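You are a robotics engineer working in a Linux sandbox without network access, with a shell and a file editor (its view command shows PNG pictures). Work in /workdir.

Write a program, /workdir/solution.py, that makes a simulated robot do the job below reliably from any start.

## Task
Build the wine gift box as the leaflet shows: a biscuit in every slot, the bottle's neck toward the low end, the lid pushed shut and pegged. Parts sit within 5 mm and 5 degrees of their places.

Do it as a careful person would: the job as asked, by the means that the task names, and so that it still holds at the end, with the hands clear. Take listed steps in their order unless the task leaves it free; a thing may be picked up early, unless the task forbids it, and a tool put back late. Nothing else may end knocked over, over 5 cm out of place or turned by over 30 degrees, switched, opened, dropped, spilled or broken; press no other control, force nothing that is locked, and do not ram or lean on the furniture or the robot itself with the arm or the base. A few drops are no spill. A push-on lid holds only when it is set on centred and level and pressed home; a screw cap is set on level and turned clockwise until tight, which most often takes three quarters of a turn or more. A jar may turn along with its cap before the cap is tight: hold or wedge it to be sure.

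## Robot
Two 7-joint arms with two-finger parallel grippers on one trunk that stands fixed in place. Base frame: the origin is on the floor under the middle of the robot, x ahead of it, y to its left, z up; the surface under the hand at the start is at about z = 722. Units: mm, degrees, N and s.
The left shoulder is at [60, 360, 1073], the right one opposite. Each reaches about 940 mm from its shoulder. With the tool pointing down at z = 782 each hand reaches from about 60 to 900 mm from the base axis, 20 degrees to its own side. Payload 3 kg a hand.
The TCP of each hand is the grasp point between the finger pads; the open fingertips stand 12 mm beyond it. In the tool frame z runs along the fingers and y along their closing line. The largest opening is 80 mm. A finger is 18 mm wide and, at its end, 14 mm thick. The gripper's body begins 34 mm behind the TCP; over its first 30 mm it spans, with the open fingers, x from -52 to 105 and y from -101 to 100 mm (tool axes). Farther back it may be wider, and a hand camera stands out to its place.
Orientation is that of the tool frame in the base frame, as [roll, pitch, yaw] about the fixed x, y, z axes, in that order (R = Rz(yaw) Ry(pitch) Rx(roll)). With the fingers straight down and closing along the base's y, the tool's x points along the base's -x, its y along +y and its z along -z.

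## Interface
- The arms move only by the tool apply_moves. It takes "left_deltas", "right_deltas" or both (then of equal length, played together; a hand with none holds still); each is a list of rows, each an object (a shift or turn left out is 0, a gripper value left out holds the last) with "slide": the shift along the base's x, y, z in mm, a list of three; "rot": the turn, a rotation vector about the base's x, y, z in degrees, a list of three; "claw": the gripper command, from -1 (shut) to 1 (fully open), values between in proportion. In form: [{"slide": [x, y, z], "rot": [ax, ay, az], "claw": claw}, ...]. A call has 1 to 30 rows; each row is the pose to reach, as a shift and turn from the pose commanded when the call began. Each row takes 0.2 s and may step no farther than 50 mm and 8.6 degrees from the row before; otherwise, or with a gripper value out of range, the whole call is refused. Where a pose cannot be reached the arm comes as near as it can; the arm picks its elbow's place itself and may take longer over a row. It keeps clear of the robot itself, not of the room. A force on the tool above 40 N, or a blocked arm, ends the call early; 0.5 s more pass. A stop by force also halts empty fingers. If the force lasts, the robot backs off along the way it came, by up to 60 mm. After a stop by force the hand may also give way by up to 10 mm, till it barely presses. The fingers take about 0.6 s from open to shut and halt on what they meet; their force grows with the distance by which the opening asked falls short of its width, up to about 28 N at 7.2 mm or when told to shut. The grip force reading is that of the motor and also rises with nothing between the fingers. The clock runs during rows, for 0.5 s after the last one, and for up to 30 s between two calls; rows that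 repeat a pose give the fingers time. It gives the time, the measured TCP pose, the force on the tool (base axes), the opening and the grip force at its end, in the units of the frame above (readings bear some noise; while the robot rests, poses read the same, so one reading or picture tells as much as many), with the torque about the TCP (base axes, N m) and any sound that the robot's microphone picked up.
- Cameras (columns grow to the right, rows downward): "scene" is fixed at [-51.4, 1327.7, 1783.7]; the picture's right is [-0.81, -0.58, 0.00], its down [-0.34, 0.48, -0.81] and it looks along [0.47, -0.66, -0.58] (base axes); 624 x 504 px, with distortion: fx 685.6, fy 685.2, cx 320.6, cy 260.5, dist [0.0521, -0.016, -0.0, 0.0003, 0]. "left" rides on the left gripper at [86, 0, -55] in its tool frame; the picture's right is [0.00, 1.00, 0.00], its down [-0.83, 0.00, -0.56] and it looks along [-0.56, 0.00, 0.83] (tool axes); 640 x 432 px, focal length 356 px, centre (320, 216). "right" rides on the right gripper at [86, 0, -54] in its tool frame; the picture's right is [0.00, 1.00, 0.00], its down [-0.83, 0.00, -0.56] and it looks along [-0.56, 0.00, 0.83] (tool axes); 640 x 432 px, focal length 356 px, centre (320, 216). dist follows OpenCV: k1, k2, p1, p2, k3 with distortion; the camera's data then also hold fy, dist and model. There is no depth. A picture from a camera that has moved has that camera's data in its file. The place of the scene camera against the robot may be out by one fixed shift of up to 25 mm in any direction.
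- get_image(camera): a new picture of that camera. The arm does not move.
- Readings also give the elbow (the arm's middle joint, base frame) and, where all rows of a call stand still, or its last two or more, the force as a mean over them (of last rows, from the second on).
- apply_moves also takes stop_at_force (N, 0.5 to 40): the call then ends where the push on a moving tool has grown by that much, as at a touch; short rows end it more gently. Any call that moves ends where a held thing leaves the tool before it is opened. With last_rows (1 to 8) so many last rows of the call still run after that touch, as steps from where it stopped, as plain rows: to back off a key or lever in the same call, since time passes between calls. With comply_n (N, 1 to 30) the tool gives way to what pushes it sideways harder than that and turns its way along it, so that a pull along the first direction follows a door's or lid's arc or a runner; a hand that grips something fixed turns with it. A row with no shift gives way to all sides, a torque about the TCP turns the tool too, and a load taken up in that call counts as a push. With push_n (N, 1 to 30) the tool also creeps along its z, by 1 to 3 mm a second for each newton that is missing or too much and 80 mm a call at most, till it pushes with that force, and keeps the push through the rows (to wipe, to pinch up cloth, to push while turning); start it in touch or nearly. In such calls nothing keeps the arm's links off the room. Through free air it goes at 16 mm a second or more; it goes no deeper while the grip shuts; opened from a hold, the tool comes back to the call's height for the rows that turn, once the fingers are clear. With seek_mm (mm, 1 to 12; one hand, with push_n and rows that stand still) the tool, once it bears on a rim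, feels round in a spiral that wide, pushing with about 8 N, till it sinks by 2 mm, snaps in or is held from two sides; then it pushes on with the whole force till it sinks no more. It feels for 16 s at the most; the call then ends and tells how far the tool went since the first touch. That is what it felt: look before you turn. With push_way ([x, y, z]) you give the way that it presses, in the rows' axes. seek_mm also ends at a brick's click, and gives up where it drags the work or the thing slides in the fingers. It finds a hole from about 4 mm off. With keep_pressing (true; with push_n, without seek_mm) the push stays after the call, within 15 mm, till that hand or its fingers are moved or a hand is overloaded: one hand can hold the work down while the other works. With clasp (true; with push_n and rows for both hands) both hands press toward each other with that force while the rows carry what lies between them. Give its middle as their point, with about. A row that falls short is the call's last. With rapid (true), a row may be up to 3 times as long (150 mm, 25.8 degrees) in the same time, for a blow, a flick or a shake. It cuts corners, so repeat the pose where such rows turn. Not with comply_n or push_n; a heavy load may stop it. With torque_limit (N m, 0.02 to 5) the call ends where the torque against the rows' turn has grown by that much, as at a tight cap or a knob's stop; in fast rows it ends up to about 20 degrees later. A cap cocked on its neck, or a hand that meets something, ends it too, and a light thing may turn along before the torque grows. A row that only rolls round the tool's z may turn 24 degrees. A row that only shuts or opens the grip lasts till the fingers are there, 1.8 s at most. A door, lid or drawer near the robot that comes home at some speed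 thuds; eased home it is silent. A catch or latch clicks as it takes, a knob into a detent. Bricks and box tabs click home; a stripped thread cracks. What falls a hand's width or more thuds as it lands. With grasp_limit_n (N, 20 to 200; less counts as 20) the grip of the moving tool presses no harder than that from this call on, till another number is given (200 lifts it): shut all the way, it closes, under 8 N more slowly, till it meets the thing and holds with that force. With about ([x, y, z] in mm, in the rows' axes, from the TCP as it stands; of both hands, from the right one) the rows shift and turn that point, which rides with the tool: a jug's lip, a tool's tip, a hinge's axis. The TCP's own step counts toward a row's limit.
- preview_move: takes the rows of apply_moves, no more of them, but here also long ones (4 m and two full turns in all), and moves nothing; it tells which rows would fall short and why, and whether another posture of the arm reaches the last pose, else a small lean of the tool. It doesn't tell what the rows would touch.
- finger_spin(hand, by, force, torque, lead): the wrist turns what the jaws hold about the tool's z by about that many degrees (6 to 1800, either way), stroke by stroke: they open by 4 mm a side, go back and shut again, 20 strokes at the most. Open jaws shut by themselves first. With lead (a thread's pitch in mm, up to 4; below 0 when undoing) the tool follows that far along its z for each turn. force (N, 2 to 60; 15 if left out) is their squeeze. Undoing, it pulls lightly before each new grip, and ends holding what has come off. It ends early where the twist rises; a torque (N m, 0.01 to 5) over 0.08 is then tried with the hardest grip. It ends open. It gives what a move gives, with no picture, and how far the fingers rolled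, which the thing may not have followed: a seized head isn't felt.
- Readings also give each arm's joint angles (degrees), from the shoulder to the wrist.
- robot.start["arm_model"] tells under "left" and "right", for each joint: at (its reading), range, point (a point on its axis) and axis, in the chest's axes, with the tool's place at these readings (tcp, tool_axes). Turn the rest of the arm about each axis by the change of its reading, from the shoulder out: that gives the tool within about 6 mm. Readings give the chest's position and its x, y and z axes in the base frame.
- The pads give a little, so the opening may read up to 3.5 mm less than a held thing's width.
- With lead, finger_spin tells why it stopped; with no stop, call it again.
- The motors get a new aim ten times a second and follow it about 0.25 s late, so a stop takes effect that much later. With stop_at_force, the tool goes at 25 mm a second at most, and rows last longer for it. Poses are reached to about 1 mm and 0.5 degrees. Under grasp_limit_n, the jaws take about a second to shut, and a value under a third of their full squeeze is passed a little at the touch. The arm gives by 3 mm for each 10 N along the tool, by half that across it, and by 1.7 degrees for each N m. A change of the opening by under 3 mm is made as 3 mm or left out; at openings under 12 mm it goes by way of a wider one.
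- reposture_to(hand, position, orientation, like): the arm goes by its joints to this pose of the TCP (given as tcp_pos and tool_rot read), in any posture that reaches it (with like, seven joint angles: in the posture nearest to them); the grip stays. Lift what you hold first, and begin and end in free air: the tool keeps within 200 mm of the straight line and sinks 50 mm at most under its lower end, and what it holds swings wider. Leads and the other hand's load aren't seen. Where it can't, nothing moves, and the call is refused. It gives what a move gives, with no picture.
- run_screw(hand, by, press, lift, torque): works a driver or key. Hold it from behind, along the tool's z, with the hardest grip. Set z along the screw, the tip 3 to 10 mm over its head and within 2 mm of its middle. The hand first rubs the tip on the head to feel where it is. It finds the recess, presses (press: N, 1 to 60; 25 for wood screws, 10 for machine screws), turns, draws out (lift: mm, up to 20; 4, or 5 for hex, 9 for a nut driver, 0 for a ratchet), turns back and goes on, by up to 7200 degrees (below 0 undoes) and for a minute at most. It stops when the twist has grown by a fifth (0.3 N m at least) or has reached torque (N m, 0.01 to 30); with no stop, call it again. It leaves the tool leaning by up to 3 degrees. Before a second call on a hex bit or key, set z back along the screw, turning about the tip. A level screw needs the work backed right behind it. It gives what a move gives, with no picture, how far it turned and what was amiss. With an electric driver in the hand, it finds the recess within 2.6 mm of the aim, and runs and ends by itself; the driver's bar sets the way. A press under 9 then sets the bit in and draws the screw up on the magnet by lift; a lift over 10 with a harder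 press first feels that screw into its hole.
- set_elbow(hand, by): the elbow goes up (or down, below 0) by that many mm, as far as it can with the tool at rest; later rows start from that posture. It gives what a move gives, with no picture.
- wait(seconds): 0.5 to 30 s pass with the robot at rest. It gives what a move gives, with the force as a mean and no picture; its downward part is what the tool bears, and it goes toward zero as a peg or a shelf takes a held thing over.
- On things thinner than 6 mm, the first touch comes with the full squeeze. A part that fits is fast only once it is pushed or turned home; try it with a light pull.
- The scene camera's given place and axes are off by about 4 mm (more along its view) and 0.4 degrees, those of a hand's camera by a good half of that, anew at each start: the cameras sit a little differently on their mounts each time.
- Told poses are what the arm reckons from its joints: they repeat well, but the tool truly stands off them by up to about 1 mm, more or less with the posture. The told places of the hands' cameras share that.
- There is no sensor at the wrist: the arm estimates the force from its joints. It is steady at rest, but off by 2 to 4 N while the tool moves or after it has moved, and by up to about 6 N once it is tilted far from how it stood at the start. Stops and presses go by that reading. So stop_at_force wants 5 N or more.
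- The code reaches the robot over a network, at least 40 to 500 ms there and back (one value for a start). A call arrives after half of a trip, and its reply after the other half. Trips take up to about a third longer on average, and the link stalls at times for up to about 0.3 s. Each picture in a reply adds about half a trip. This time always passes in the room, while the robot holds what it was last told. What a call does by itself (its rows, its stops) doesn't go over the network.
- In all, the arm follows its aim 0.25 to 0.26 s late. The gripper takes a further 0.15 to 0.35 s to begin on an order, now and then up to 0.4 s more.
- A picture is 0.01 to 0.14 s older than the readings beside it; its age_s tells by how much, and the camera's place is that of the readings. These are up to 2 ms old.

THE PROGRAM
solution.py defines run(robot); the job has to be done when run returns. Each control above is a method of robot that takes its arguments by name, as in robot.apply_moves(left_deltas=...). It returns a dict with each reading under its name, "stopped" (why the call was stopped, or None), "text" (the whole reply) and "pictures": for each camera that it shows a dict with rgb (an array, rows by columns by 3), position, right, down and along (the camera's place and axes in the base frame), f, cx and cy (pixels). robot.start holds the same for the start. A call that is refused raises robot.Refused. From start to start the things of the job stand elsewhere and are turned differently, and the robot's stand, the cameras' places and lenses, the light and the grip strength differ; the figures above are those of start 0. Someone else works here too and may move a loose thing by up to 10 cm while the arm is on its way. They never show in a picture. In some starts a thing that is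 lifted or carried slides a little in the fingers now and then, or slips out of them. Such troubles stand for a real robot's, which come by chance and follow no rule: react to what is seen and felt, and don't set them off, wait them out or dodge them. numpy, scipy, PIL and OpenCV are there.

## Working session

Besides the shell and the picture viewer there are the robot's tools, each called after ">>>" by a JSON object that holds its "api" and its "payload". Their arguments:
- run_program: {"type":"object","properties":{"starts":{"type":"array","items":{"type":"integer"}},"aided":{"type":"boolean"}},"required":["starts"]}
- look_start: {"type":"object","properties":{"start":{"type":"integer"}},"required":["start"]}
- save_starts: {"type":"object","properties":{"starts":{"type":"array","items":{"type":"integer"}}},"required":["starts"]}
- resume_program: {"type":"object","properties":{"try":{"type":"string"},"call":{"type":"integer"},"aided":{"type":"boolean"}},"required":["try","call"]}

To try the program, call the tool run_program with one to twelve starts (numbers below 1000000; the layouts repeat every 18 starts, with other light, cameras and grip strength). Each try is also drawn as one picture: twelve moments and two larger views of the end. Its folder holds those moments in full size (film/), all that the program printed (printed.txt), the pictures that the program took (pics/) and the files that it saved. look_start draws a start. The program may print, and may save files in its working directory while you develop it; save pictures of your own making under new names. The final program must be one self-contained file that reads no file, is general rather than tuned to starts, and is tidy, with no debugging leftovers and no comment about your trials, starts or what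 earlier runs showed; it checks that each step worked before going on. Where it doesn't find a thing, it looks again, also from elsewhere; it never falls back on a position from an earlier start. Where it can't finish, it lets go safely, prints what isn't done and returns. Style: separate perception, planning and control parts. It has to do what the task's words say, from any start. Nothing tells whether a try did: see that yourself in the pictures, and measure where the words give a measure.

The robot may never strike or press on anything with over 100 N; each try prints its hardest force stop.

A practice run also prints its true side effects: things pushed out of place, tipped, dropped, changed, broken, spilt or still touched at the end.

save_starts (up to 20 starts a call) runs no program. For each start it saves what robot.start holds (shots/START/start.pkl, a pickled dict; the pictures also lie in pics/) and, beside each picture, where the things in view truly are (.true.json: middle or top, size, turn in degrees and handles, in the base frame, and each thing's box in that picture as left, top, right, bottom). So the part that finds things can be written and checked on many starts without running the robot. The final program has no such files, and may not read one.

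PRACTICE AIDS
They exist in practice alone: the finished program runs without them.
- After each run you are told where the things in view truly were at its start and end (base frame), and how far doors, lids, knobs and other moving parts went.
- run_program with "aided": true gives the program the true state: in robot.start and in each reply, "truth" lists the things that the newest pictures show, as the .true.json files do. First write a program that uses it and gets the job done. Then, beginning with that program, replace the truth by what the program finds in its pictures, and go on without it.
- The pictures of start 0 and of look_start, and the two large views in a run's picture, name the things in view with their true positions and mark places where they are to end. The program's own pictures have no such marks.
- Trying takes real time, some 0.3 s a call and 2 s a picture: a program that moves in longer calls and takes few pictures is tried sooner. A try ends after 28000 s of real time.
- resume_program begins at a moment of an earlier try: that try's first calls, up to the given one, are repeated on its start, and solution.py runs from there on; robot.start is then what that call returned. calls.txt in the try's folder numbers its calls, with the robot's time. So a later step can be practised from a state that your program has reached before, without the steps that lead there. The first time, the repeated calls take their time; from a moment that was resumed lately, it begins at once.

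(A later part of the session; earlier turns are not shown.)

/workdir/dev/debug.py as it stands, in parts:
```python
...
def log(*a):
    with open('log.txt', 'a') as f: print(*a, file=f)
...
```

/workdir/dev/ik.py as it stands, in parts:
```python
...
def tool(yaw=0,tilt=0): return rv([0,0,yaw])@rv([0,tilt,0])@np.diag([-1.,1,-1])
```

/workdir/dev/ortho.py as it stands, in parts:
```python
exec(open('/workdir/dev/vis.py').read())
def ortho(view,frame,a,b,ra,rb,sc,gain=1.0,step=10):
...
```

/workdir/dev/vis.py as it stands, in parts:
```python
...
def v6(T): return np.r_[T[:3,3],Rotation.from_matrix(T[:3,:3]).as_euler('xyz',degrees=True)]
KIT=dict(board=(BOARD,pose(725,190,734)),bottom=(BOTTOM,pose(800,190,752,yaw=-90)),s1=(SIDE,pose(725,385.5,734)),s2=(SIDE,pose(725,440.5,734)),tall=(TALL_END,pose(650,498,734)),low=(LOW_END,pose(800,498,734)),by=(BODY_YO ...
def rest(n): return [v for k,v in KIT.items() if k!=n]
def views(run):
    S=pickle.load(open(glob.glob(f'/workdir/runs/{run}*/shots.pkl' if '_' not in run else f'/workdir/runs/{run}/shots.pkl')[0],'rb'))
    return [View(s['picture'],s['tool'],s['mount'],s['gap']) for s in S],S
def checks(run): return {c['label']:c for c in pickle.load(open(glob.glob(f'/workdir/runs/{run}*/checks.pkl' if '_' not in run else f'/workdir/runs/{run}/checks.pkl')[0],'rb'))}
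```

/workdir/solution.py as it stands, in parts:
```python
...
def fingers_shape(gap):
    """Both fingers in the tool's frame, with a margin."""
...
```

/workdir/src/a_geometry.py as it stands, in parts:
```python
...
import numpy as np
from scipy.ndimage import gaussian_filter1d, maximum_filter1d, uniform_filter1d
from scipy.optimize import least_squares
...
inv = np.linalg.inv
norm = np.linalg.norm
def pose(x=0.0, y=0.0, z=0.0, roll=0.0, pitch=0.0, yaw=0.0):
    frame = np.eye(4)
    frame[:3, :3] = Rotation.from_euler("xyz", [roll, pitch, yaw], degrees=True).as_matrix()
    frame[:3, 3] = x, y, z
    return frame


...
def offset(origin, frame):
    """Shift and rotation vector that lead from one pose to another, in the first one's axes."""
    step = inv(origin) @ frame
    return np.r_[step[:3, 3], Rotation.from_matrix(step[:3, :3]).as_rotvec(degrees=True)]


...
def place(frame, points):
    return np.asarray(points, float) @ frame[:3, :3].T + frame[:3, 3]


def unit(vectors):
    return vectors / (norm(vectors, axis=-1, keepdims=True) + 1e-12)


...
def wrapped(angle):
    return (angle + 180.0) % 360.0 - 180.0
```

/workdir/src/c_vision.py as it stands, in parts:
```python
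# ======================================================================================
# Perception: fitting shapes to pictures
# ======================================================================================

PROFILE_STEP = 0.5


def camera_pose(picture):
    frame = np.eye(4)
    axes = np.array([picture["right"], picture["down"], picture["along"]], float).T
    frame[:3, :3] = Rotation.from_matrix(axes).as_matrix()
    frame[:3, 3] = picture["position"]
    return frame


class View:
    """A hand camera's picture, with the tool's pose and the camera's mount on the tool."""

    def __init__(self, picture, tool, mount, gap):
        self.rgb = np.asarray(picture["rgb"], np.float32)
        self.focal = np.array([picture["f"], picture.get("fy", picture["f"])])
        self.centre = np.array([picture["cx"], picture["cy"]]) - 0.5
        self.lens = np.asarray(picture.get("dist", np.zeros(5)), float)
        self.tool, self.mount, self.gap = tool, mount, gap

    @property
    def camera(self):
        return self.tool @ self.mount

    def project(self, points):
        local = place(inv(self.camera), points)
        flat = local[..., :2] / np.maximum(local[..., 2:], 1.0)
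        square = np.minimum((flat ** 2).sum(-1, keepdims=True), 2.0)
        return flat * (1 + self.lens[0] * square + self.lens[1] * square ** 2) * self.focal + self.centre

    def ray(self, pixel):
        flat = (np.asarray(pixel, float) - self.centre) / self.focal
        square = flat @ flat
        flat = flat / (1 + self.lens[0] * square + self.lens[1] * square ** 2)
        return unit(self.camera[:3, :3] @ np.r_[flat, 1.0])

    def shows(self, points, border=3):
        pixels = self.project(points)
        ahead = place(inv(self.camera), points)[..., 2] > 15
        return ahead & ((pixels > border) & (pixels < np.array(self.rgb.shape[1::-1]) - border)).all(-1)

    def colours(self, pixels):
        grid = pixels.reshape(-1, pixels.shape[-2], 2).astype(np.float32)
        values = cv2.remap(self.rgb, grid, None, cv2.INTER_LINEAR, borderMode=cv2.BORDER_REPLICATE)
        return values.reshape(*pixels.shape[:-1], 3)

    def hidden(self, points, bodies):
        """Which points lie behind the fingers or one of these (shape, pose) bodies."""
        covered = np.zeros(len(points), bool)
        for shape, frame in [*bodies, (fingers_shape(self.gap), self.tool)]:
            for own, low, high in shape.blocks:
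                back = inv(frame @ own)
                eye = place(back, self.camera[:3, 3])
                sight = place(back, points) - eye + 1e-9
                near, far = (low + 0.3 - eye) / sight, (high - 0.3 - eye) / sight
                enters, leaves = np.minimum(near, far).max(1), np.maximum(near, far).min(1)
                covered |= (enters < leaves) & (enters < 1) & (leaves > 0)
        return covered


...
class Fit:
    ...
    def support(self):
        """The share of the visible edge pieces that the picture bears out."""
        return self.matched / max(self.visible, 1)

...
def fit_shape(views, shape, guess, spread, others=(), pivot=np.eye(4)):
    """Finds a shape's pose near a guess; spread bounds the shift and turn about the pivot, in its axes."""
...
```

View /tmp/m.png

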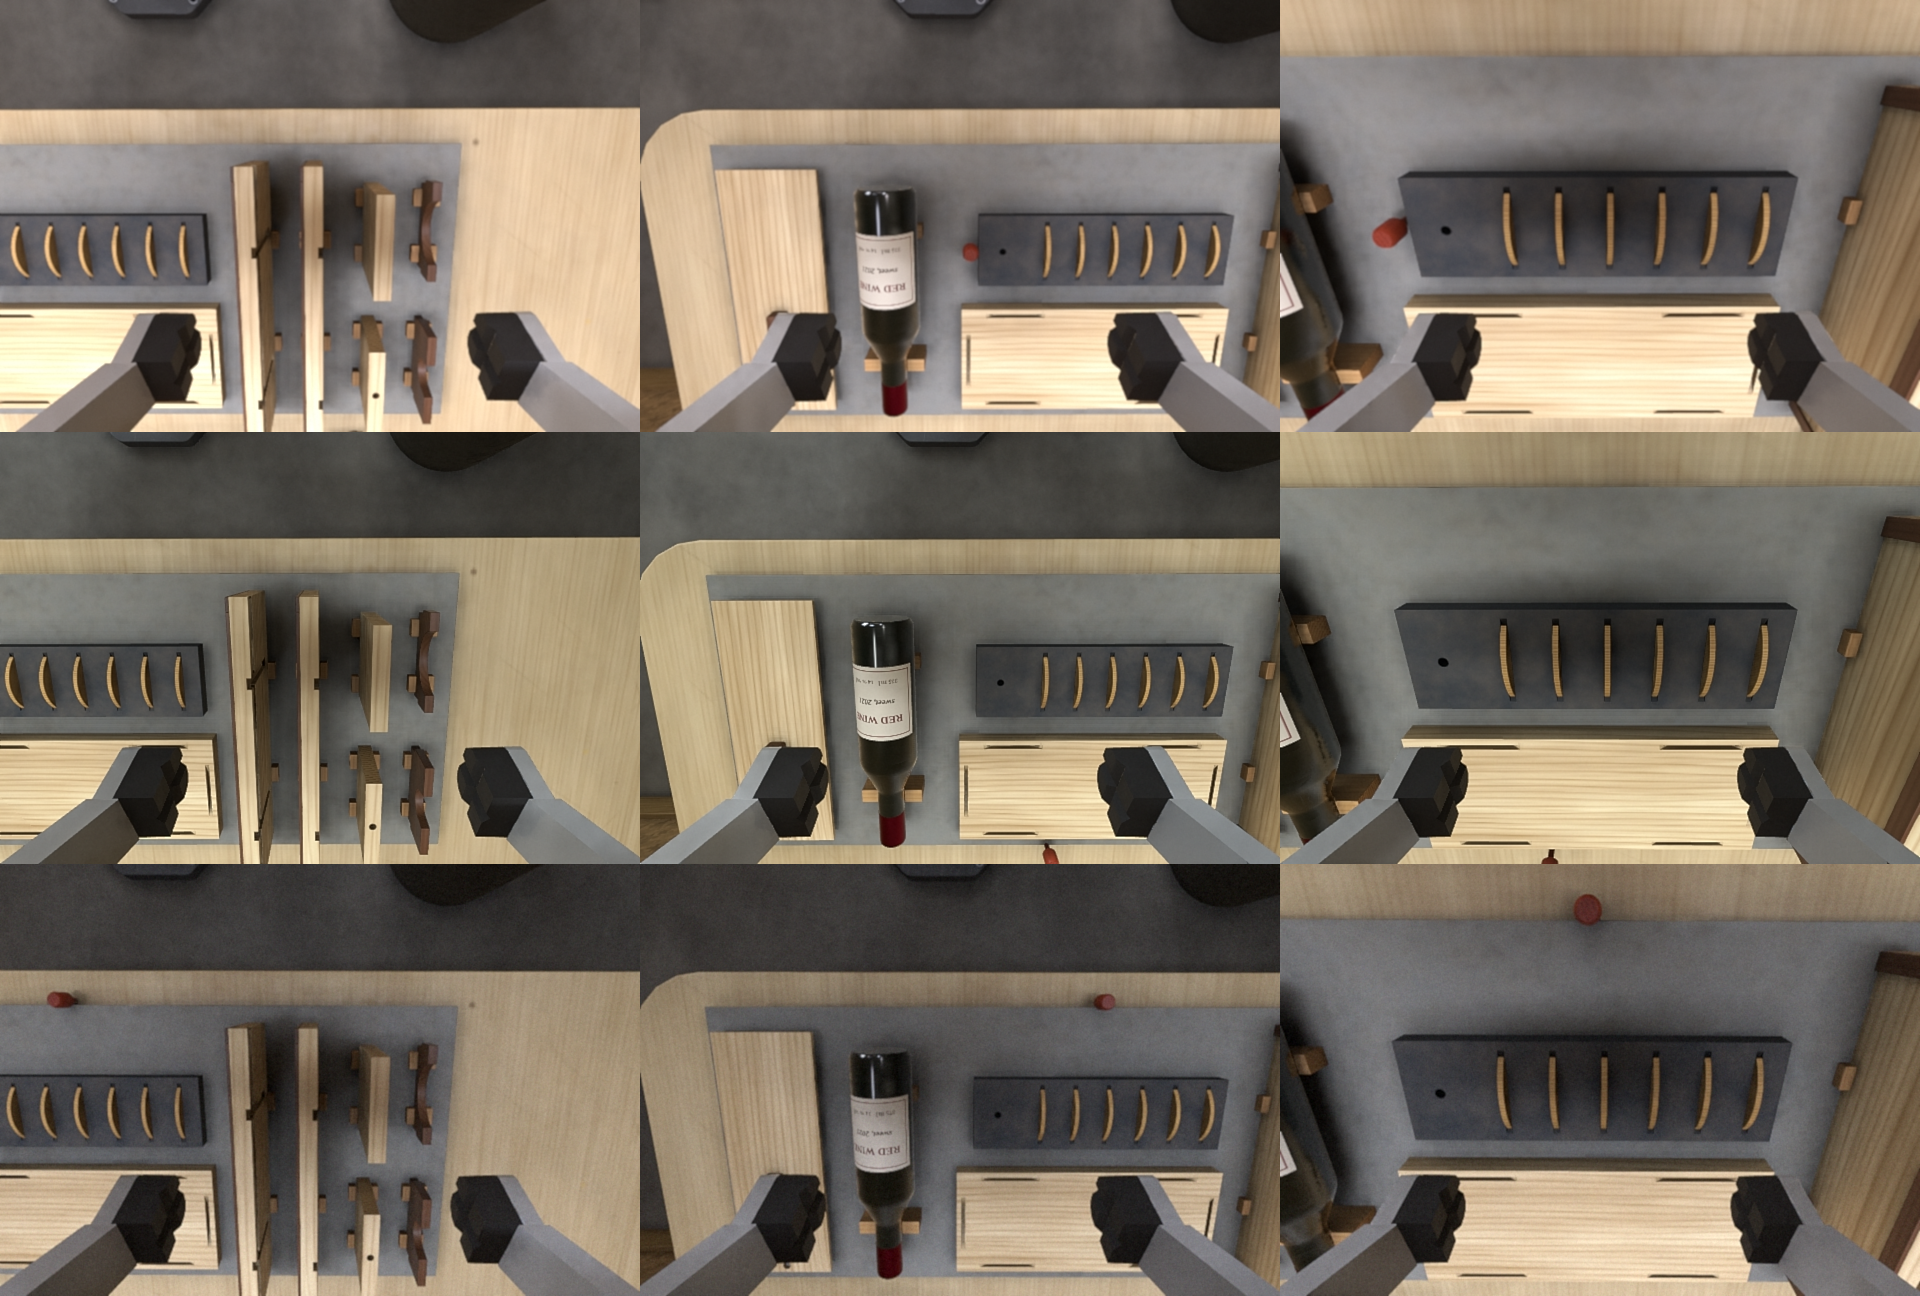

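```bash
cd /workdir && mkdir -p old && cp -r src old/src_ctx2 && cat > src/b_shapes.py <<'EOF'
# ======================================================================================
# Perception: what the kit's parts look like
# ======================================================================================

BRIGHT, DARK, EITHER = 1, -1, 0


class Shape:
    """A part's visible edges, cut into short pieces, and the blocks that it fills.

    An edge row holds start, end, the normal of its face, the way into that face,
    and whether the face looks brighter or darker than what lies beside it.
    """

    def __init__(self, piece=9.0):
        self.piece = piece
        self.edges = np.zeros((0, 13))
        self.blocks = []
        self.rods = []

    def block(self, x, y, z):
        self.blocks.append((np.eye(4), *np.array([sorted(x), sorted(y), sorted(z)], float).T))

    def rod(self, start, end, radius, tone=EITHER):
        self.rods.append((np.array(start, float), np.array(end, float), radius, tone))

    def pieces(self, start, end, normal, inward, tone):
        count = max(1, round(norm(np.subtract(end, start)) / self.piece))
        cuts = np.linspace(start, end, count + 1)
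        return np.c_[cuts[:-1], cuts[1:], np.tile(np.r_[normal, inward, tone], (count, 1))]

    def line(self, start, end, normal, inward, tone):
        self.edges = np.r_[self.edges, self.pieces(start, end, normal, inward, tone)]

    def face(self, corners, normal, tone=EITHER):
        """The rim of a flat face."""
        corners = np.array(corners, float)
        following = np.roll(corners, -1, axis=0)
        sense = np.sign(np.cross(corners, following).sum(0) @ normal)
        for start, end in zip(corners, following):
            self.line(start, end, normal, sense * unit(np.cross(normal, end - start)), tone)

    def top(self, x, y, z, tone):
        self.face([(x[0], y[0], z), (x[1], y[0], z), (x[1], y[1], z), (x[0], y[1], z)], Z, tone)

    def disc(self, x, y, z, radius, tone):
        angles = np.radians(np.arange(0, 360, 30))
        self.face([(x + radius * np.cos(a), y + radius * np.sin(a), z) for a in angles], Z, tone)

    def broad_faces(self, half_profile, half_thickness):
        """Both faces of an upright plate whose profile is mirrored in x."""
        profile = [*half_profile, *((-x, z) for x, z in reversed(half_profile) if x)]
        for way in (-1, 1):
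            self.face([(x, way * half_thickness, z) for x, z in profile], way * Y)

    def narrow_faces(self, x, y, z):
        """The upright edges of a plate's two narrow faces."""
        for way in (-1, 1):
            for edge, inward in ((y[0], Y), (y[1], -Y)):
                self.line((way * x, edge, z[0]), (way * x, edge, z[1]), way * X, inward, EITHER)

    def edges_from(self, eye):
        """All edges, with the outlines that the round parts have from this point."""
        edges = [self.edges]
        for start, end, radius, tone in self.rods:
            axis = unit(end - start)
            toward = eye - start - axis * ((eye - start) @ axis)
            cosine = min(radius / (norm(toward) + 1e-9), 1.0)
            for way in (-1, 1):
                out = cosine * unit(toward) + way * np.sqrt(1 - cosine ** 2) * np.cross(axis, unit(toward))
                edges.append(self.pieces(start + radius * out, end + radius * out, unit(toward), -out, tone))
        return np.concatenate(edges)

    def hull(self, spacing=8.0):
        """Points all over the blocks' surfaces."""
        points = []
        for _, low, high in self.blocks:
            axes = [np.linspace(a, b, int(np.ceil((b - a) / spacing)) + 1) for a, b in zip(low, high)]
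            grid = np.stack(np.meshgrid(*axes), -1).reshape(-1, 3)
            points.append(grid[((grid == low) | (grid == high)).any(1)])
        return np.concatenate(points)


class Group:
    """Several posed shapes taken as one, in the frame of a given origin."""

    def __init__(self, bodies, origin):
        self.members = [(shape, inv(origin) @ frame) for shape, frame in bodies]
        self.blocks = [(frame @ own, low, high) for shape, frame in self.members for own, low, high in shape.blocks]

    def edges_from(self, eye):
        rows = []
        for shape, frame in self.members:
            edges, turn = shape.edges_from(place(inv(frame), eye)), frame[:3, :3].T
            rows.append(np.c_[place(frame, edges[:, :3]), place(frame, edges[:, 3:6]),
                              edges[:, 6:9] @ turn, edges[:, 9:12] @ turn, edges[:, 12]])
        return np.concatenate(rows)


def span(half, middle=0.0):
    return middle - half, middle + half


# The box's frame lies in the middle of the bottom's top face, with x toward the low end.
BOARD_THICKNESS, BOTTOM_THICKNESS, RACK_HEIGHT = 12.0, 18.0, 16.0
SIDE_Y, SIDE_SLOT_X, END_X, YOKE_X = 53.5, 85.0, 135.5, 72.0
RIM_Z, EAR_Z, GROOVE_Z, BISCUIT_Z = 90.0, 14.7, (74.8, 82.0), 11.5
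PIN_LENGTH, PEG_LENGTH = 15.0, 33.0


def board_shape():
    shape = Shape(piece=16.0)
    shape.top(span(160), span(400), 0, DARK)
    shape.block(span(160), span(400), (-BOARD_THICKNESS, 0))
    shape.top(span(38, -50), span(130, 5), RACK_HEIGHT, DARK)
    shape.block(span(38, -50), span(130, 5), (0, RACK_HEIGHT))
    return shape


def hole_shape(radius):
    shape = Shape()
    shape.disc(0, 0, 0, radius, DARK)
    return shape


def bottom_shape():
    shape = Shape()
    shape.top(span(143), span(61), 0, BRIGHT)
    shape.block(span(143), span(61), (-BOTTOM_THICKNESS, 0))
    for way in (-1, 1):
        shape.top(span(2.25, way * END_X), span(31.5), 0, DARK)
        for y in (-SIDE_Y, SIDE_Y):
            shape.top(span(31.5, way * SIDE_SLOT_X), span(2.25, y), 0, DARK)
    return shape


def biscuit_shape():
    shape = Shape()
    xs = np.linspace(-24, 24, 9)
    rim = np.c_[xs, np.zeros(9), np.sqrt(39.84 ** 2 - xs ** 2) - 28.34]
    for start, end in zip(rim, rim[1:]):
        normal = unit(np.cross(end - start, Y))
        for way in (-1, 1):
            shape.line(start + 2 * way * Y, end + 2 * way * Y, normal, -way * Y, EITHER)
    for length, height in ((24, 3.4), (14, 8.9), (4, 11.3)):
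        shape.block(span(length), span(2), span(height))
    return shape


def side_shape():
    """The trim is on the -y face."""
    shape = Shape()
    grooves = [(x + dx, y, RIM_Z) for x in (YOKE_X, -YOKE_X) for dx, y in ((5, 7.5), (5, 3.5), (-5, 3.5), (-5, 7.5))]
    shape.face([(-143, -7.5, RIM_Z), (143, -7.5, RIM_Z), (143, 7.5, RIM_Z), *grooves, (-143, 7.5, RIM_Z)], Z, BRIGHT)
    for way in (-1, 1):
        shape.line((way * 143, 7.5, 0), (way * 143, 7.5, GROOVE_Z[0]), Y, -way * X, EITHER)
        shape.line((way * 143, -7.5, 0), (way * 143, -7.5, RIM_Z), way * X, Y, BRIGHT)
        shape.line((way * 143, -10, 0), (way * 143, -10, RIM_Z), -Y, -way * X, DARK)
        shape.line((way * 131, -10, 12), (way * 131, -10, 78), -Y, way * X, DARK)
    for z, inward in ((12, -Z), (78, Z)):
        shape.line((-131, -10, z), (131, -10, z), -Y, inward, DARK)
    shape.line((-143, 7.5, GROOVE_Z[1]), (143, 7.5, GROOVE_Z[1]), Y, Z, BRIGHT)
    shape.block(span(143), (-7.5, 3.5), (0, RIM_Z))
    shape.block(span(143), (-10, -7.5), (78, RIM_Z))
    for x in ((-143, -77), (-67, 67), (77, 143)):
        shape.block(x, (3.5, 7.5), (0, RIM_Z))
    return shape


def end_shape(height, holed):
    shape = Shape(piece=7.0)
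    shape.top(span(45.5), span(7.5), height, BRIGHT)
    shape.broad_faces([(45.5, 0), (45.5, height)], 7.5)
    shape.narrow_faces(45.5, span(7.5), (0, height))
    shape.block(span(45.5), span(7.5), (0, height))
    if holed:
        shape.disc(0, 0, height, 3.75, DARK)
    return shape


def yoke_shape(height, horn, radius, floor):
    shape = Shape(piece=6.0)
    cradle = [(radius * np.sin(a), floor + radius * (1 - np.cos(a))) for a in np.radians([75, 60, 45, 30, 15, 0])]
    shape.broad_faces([(0, 0), (45.2, 0), (45.2, EAR_Z), (49.2, EAR_Z), (49.2, height), (horn, height), *cradle], 4.5)
    shape.narrow_faces(49.2, span(4.4), (EAR_Z + 2, height))
    for way in (-1, 1):
        shape.top((way * horn, way * 49.2), span(4.4), height, EITHER)
        shape.block((way * horn, way * 49.2), span(4.4), (EAR_Z, height))
    shape.block(span(45.2), span(4.4), (0, floor))
    return shape


def bottle_shape():
    """The neck points along x."""
    shape = Shape(piece=12.0)
    shape.rod((-115, 0, 0), (22, 0, 0), 28.5)
    shape.rod((64, 0, 0), (118, 0, 0), 13.2)
    ring = np.array([(0, np.sin(a), np.cos(a)) for a in np.radians(np.arange(-60, 61, 15))])
    for x, radius, inward, tone in ((-82, 28.5, X, BRIGHT), (-11, 28.5, -X, BRIGHT), (82, 13.2, X, EITHER)):
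        for start, end in zip(ring, ring[1:]):
            shape.line(x * X + radius * start, x * X + radius * end, unit(start + end), inward, tone)
    for width, height in ((20, 20), (27, 8), (8, 27)):
        shape.block((-120, 30), span(width), span(height))
    shape.block((30, 120), span(9), span(9))
    return shape


def lid_shape():
    shape = Shape(piece=10.0)
    shape.top(span(135), span(49.5), 6, BRIGHT)
    shape.disc(127.5, 0, 6, 4, DARK)
    shape.top(span(34, 45), span(8), 22, DARK)
    shape.block(span(135), span(49.5), (0, 6))
    shape.block(span(35, 45), span(9), (6, 22))
    return shape


def peg_shape():
    shape = Shape(piece=4.0)
    shape.rod((0, 0, PIN_LENGTH + 1), (0, 0, PEG_LENGTH - 3), 7.9)
    shape.rod((0, 0, 2), (0, 0, PIN_LENGTH - 1), 2.75)
    shape.disc(0, 0, PEG_LENGTH, 6.2, EITHER)
    shape.block(span(5.5), span(5.5), (PIN_LENGTH, PEG_LENGTH))
    shape.block(span(1.9), span(1.9), (0, PIN_LENGTH))
    return shape


def hand_shape(gap, margin=0.0):
    """Fingers, body, camera and wrist in the tool's frame."""
    shape = Shape()
    for way in (-1, 1):
        for z, thickness in (((-6, 12 + margin), 14.5), ((-16, -6), 20.5), ((-34, -16), 26.5)):
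            shape.block(span(9 + margin), (way * (gap / 2 - margin / 2), way * (gap / 2 + thickness + margin)), z)
    shape.block(span(22), span(101), (-64, -34))
    shape.block(span(32), span(101), (-115, -64))
    shape.block((-52, -22), span(17), (-85, -34))
    shape.block((55, 105), span(18), (-100, -35))
    shape.block(span(60), span(60), (-200, -115))
    return shape


BOARD, BOTTOM, BISCUIT, SIDE = board_shape(), bottom_shape(), biscuit_shape(), side_shape()
TALL_END, LOW_END = end_shape(RIM_Z, False), end_shape(74, True)
BODY_YOKE, NECK_YOKE = yoke_shape(39.5, 31.7, 30, 11.6), yoke_shape(54.5, 17.8, 15.3, 27.5)
BOTTLE, LID, PEG, HOLE = bottle_shape(), lid_shape(), peg_shape(), hole_shape(3.75)


EOF
python3 - <<'EOF'
import re
p='/workdir/src/c_vision.py'; s=open(p).read()
s=s.replace('''        covered = np.zeros(len(points), bool)
        for shape, frame in [*bodies, (fingers_shape(self.gap), self.tool)]:
            for own, low, high in shape.blocks:''','''        covered = np.zeros(len(points), bool)
        for shape, frame in [*bodies, *self.hands]:
            for own, low, high in shape.blocks:''')
s=s.replace('''covered |= (enters < leaves) & (enters < 1) & (leaves > 0)''','''covered |= (enters < leaves) & (enters < 1) & (enters > 0)''')
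s=s.replace('''    def __init__(self, picture, tool, mount, gap):''','''    def __init__(self, picture, tool, mount, hands):''').replace('self.tool, self.mount, self.gap = tool, mount, gap','self.tool, self.mount, self.hands = tool, mount, hands')
s=s.replace('''"""A hand camera's picture, with the tool's pose and the camera's mount on the tool."""''','''"""A hand camera's picture, with the tool's pose, the camera's mount on it and the hands that block the sight."""''')
s=s.replace("behind the fingers or one","behind a hand or one")
s+='''# ======================================================================================
# Perception: searching far and wide
# ======================================================================================

DIRECTIONS = 16


def edge_maps(views, xs, ys, z):
    """For each direction, how clearly the pictures brighten that way on a level plane."""
    fine = [np.linspace(axis[0], axis[-1], 2 * len(axis) - 1) for axis in (xs, ys)]
    points = np.stack([*np.meshgrid(*fine, indexing="ij"), np.full((len(fine[0]), len(fine[1])), z)], -1)
    maps = np.zeros((DIRECTIONS, len(xs), len(ys)), np.float32)
    for view in views:
        shade = gaussian_filter(np.log(view.colours(view.project(points)).mean(-1) + 25), 0.8)
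        along_x, along_y = np.gradient(shade)
        square = along_x ** 2 + along_y ** 2
        strength = view.shows(points, 8) * square / (square + 0.04 ** 2)
        angle = np.degrees(np.arctan2(along_y, along_x))
        for k, layer in enumerate(maps):
            facing = strength * (np.abs(wrapped(angle - 360 * k / DIRECTIONS)) < 20)
            np.maximum(layer, maximum_filter(facing, 3)[::2, ::2], out=layer)
    return maps


def candidates(views, shape, middle, radius, cell, count):
    """The level poses round a point, at any heading, where the shape's top edges find most support."""
    edges = shape.edges_from(1000 * Z)
    edges = edges[edges[:, 8] > 0.75]
    edges = edges[::len(edges) // 90 + 1]
    points, levels = (edges[:, :2] + edges[:, 3:5]) / 2, 2 * np.round((edges[:, 2] + edges[:, 5]) / 4)
    inward = np.degrees(np.arctan2(edges[:, 10], edges[:, 9]))
    extent = norm(points, axis=1).max()
    inner, border = int(radius / cell), int(extent / cell) + 2
    xs, ys = (centre + cell * np.arange(-inner - border, inner + border + 1) for centre in middle[:2])
    maps = {level: edge_maps(views, xs, ys, middle[2] + level) for level in set(levels)}
    size, found = 2 * inner + 1, []
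    for yaw in np.arange(0, 360, min(6.0, np.degrees(1.3 * cell / extent))):
        cells = border + np.round(points @ pose(yaw=yaw)[:2, :2].T / cell).astype(int)
        ways = np.round((inward + yaw) * DIRECTIONS / 360).astype(int)
        score = np.zeros((size, size), np.float32)
        for (i, j), way, level, tone in zip(cells, ways, levels, edges[:, 12]):
            bright, dark = (maps[level][(way + turn) % DIRECTIONS, i:i + size, j:j + size]
                            for turn in (0, DIRECTIONS // 2))
            score += bright if tone == BRIGHT else dark if tone == DARK else np.maximum(bright, dark)
        tops = np.argwhere((score == maximum_filter(score, 9)) & (score > 0.8 * score.max()))[:20]
        found += [(score[i, j], xs[border + i], ys[border + j], yaw) for i, j in tops]
    chosen = []
    for _, x, y, yaw in sorted(found, reverse=True):
        if len(chosen) < count and all(np.hypot(x - u, y - v) > 3 * cell or abs(wrapped(yaw - w)) > 15
                                       for u, v, w in chosen):
            chosen.append((x, y, yaw))
    return [pose(x, y, middle[2], yaw=yaw) for x, y, yaw in chosen]


def search(views, shape, middle, radius, others=(), cell=2.5, count=8):
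    """The best fit of an upright shape whose frame lies within the radius of a point, and about as high."""
    spread = (2 * cell, 2 * cell, 1.5 * cell, 0, 0, 3)
    fits = [fit_shape(views, shape, guess, spread, others)
            for guess in candidates(views, shape, middle, radius, cell, count)]
    return max(fits, key=lambda fit: fit.matched * fit.support, default=Fit(pose(*middle)))


def red_spots(view, z):
    """The points at this height behind the picture's orange-red spots of about the peg's size."""
    red, green, blue = np.moveaxis(cv2.GaussianBlur(view.rgb, (0, 0), 1.0) + 4, -1, 0)
    mask = (red > 1.9 * green) & (red > 1.9 * blue) & (blue < 1.3 * green) & (red > 45)
    _, _, stats, middles = cv2.connectedComponentsWithStats(mask.astype(np.uint8))
    eye, spots = view.camera[:3, 3], []
    for (_, _, width, height, area), middle in zip(stats[1:], middles[1:]):
        ray = view.ray(middle)
        distance = (z - eye[2]) / min(ray[2], -1e-3)
        scale = distance * (ray @ view.camera[:3, 2]) ** 1.5 / view.focal[0]
        if 70 < area * scale ** 2 < 800 and max(width, height) * scale < 55 and distance < 600:
            spots.append(eye + distance * ray)
    return spots


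'''
open(p,'w').write(s)
p='/workdir/src/a_geometry.py'; s=open(p).read()
s=s.replace("from scipy.ndimage import gaussian_filter1d, maximum_filter1d, uniform_filter1d","from scipy.ndimage import gaussian_filter, gaussian_filter1d, maximum_filter, maximum_filter1d, uniform_filter1d")
open(p,'w').write(s)
p='/workdir/dev/vis.py'; s=open(p).read()
s=s.replace("View(s['picture'],s['tool'],s['mount'],s['gap'])","View(s['picture'],s['tool'],s['mount'],[(hand_shape(g,2),t) for g,t in s.get('hands',[(s['gap'],s['tool'])])])")
open(p,'w').write(s)
EOF
cat > /tmp/t.py <<'EOF'
exec(open('/workdir/dev/vis.py').read())
for s in (0,1,2,4,5,6,7,9,11,13,15,17):
    V,S=views(f'011_start{s}')
    t=time.time()
    f=search(V[:2],BOARD,(650,150,734),400,cell=5,count=4)
    t1=time.time()-t
    g=search(V,BOTTOM,(770,150,752),130,cell=2.5,count=4)
    peg=[x['centre'] for x in S[0]['truth']+S[1]['truth'] if 'peg' in x['name']]
    print(s,v6(f.frame)[[0,1,2,5]],f'{f.matched:.0f}/{f.visible} {t1:.1f}s',v6(g.frame)[[0,1,2,5]],f'{g.matched:.0f}/{g.visible} {time.time()-t-t1:.1f}s',peg[:1],[[tuple(p[:2].round().astype(int).tolist()) for p in red_spots(v,757)] for v in V])
V,S=views('011_start7')
for n in KIT:
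    if n in('board','b1','b2','b3','b4'): continue
    sh,fr=KIT[n]; t=time.time()
    g=search(V,sh,fr[:3,3]+(30,-20,0),120,rest(n))
    print(n,offset(fr,g.frame),f'{g.matched:.0f}/{g.visible} {time.time()-t:.1f}s')
EOF
python3 /tmp/t.py
```

```text
0 [723.13 194.7  733.56   0.15] 141/212 2.4s [797.94 194.7  751.25 -89.84] 264/310 1.3s [[673.0, 56.0, 750.0]] [[], [(671, 61), (843, -23)], [(671, 60)]]
1 [723.33 190.82 731.47  -0.05] 150/211 2.2s [799.07 190.35 749.55 -90.33] 243/307 1.2s [[569.0, 295.0, 750.0]] [[], [(568, 295), (840, -27)], [(569, 291)]]
2 [723.45 193.73 733.86   0.18] 158/208 2.3s [798.84 193.84 752.19 -89.89] 294/308 1.3s [[883.0, 151.0, 750.0]] [[], [(844, -24), (880, 154)], []]
4 [725.04 188.67 732.91   0.12] 167/209 2.3s [800.72 188.76 750.23 -89.84] 281/297 1.2s [[561.0, 213.0, 738.0]] [[(561, 224)], [(561, 202), (844, -29)], []]
5 [727.97 187.18 730.82   0.02] 147/208 2.3s [802.85 188.68 748.37  90.23] 277/300 1.2s [[594.0, 239.0, 750.0]] [[(597, 244)], [(596, 230), (844, -29)], []]
6 [724.91 186.69 731.28  -0.05] 137/210 2.2s [801.01 186.66 750.13 -90.32] 239/297 1.3s [[619.0, 156.0, 750.0]] [[(618, 155)], [(843, -31)], []]
7 [723.73 191.76 733.47  -0.13] 117/210 2.2s [801.2  190.78 751.63  90.  ] 203/297 1.2s [[560.0, 193.0, 738.0]] [[(560, 208)], [(844, -27)], [(561, 195)]]
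9 [724.58 189.5  732.59   0.06] 138/208 2.2s [800.31 189.83 751.94 -90.09] 242/298 1.2s [[625.0, 122.0, 750.0]] [[], [(844, -28)], [(624, 124)]]
11 [724.44 189.26 736.24 179.91] 143/177 2.3s [801.12 189.29 753.06 -90.11] 257/296 1.3s [[571.0, 189.0, 750.0]] [[(571, 187)], [(571, 185), (846, -29)], [(847, -47)]]
13 [721.81 187.2  735.97  -0.06] 124/209 3.6s [799.11 186.78 751.55 -90.07] 242/300 1.9s [[610.0, 72.0, 750.0]] [[], [(608, 69), (843, -32)], [(608, 71)]]
15 [ 722.53  188.75  731.35 -179.92] 143/184 3.8s [798.19 189.12 749.4  -90.22] 240/306 1.3s [[619.0, 262.0, 750.0]] [[(616, 266)], [(615, 255), (840, -20)], [(615, 257)]]
17 [724.47 185.88 726.41  -0.11] 170/210 3.6s [798.6  186.66 746.35  89.91] 235/315 2.2s [[681.0, 347.0, 750.0]] [[], [(679, 337), (837, -31)], [(679, 341)]]
bottom [ -0.78   1.2   -0.37  -0.    -0.   180.  ] 203/297 3.9s
s1 [-1.53  1.99  0.3   0.    0.   -0.17] 82/111 2.6s
s2 [ -1.4  -53.12  -0.18  -0.    -0.    -0.16] 78/105 2.3s
tall [  52.18 -110.44    0.08   -0.     -0.    179.82] 38/45 1.4s
low [ -0.58   1.6   -0.56  -0.     0.   179.94] 48/50 1.3s
by [-0.12  2.14 -0.49  0.    0.   -0.17] 54/62 0.7s
ny [-0.46  1.56  0.05  0.    0.    0.22] 83/95 0.7s
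bottle [ 3.31  0.43 -0.82  0.   -0.    0.17] 49/64 2.5s
lid [ 0.66  0.23 -3.52  0.   -0.   -0.16] 51/53 1.9s
b0 [ 67.91 -22.47   0.42   0.     0.    96.04] 18/32 1.0s
b5 [ 67.72 -24.47   1.71   0.     0.    83.89] 19/25 0.7s
```

```bash
cd /workdir && cat > /tmp/t.py <<'EOF'
exec(open('/workdir/dev/vis.py').read())
rows=[]
for s in (0,1,2,4,5,6,7,9,11,13,15,17):
    V,S=views(f'011_start{s}')
    peg=[x['centre'] for x in S[0]['truth']+S[1]['truth'] if 'peg' in x['name']][0]
    tiles=[]
    for v,p in [(v,np.array(peg)+6*Z) for v in V]+[(V[1],np.array([828,-25,769.])),(V[0],np.array([650,555,770.]))]:
        uv=v.project(p)
        t=cv2.getRectSubPix(v.rgb,(48,48),tuple(map(float,np.clip(uv,0,[639,431]))))
        red,green,blue=np.moveaxis(cv2.GaussianBlur(t,(0,0),1.0)+4,-1,0)
        r=red/np.maximum(green,blue); m=r>np.percentile(r,97)
        tiles.append(t.astype(np.uint8)); print(s,np.array([red[m].mean(),green[m].mean(),blue[m].mean()]).round().astype(int),end=' ')
    print(); rows.append(np.vstack(tiles))
cv2.imwrite('/tmp/m.png',cv2.resize(np.hstack(rows),None,fx=2.5,fy=2.5)[...,::-1])
EOF
python3 /tmp/t.py
```

```text
0 [94 69 42] 0 [115  51  40] 0 [84 32 22] 0 [66 10 13] 0 [93 63 47] 
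1 [71 33 24] 1 [90 37 26] 1 [92 37 26] 1 [59  9 11] 1 [69 45 32] 
2 [78 70 60] 2 [126  56  37] 2 [84 37 24] 2 [57  9 10] 2 [72 49 34] 
4 [82 34 23] 4 [86 39 29] 4 [90 42 32] 4 [50  7  9] 4 [67 45 33] 
5 [100  42  32] 5 [84 37 30] 5 [92 41 32] 5 [53  9 12] 5 [74 51 39] 
6 [99 42 29] 6 [97 52 45] 6 [91 40 29] 6 [53  8 10] 6 [80 56 40] 
7 [79 33 23] 7 [78 37 29] 7 [88 42 34] 7 [53  8 10] 7 [59 40 30] 
9 [72 34 26] 9 [110  53  45] 9 [93 36 25] 9 [64  9 12] 9 [83 55 40] 
11 [87 34 23] 11 [96 43 33] 11 [86 38 29] 11 [55  8 11] 11 [68 44 32] 
13 [69 65 63] 13 [119  59  49] 13 [117  46  30] 13 [63 10 11] 13 [75 50 35] 
15 [81 35 25] 15 [83 37 27] 15 [79 34 24] 15 [44  7  8] 15 [57 40 28] 
17 [77 39 30] 17 [107  47  34] 17 [90 38 26] 17 [61 11 13] 17 [80 58 42] 
```

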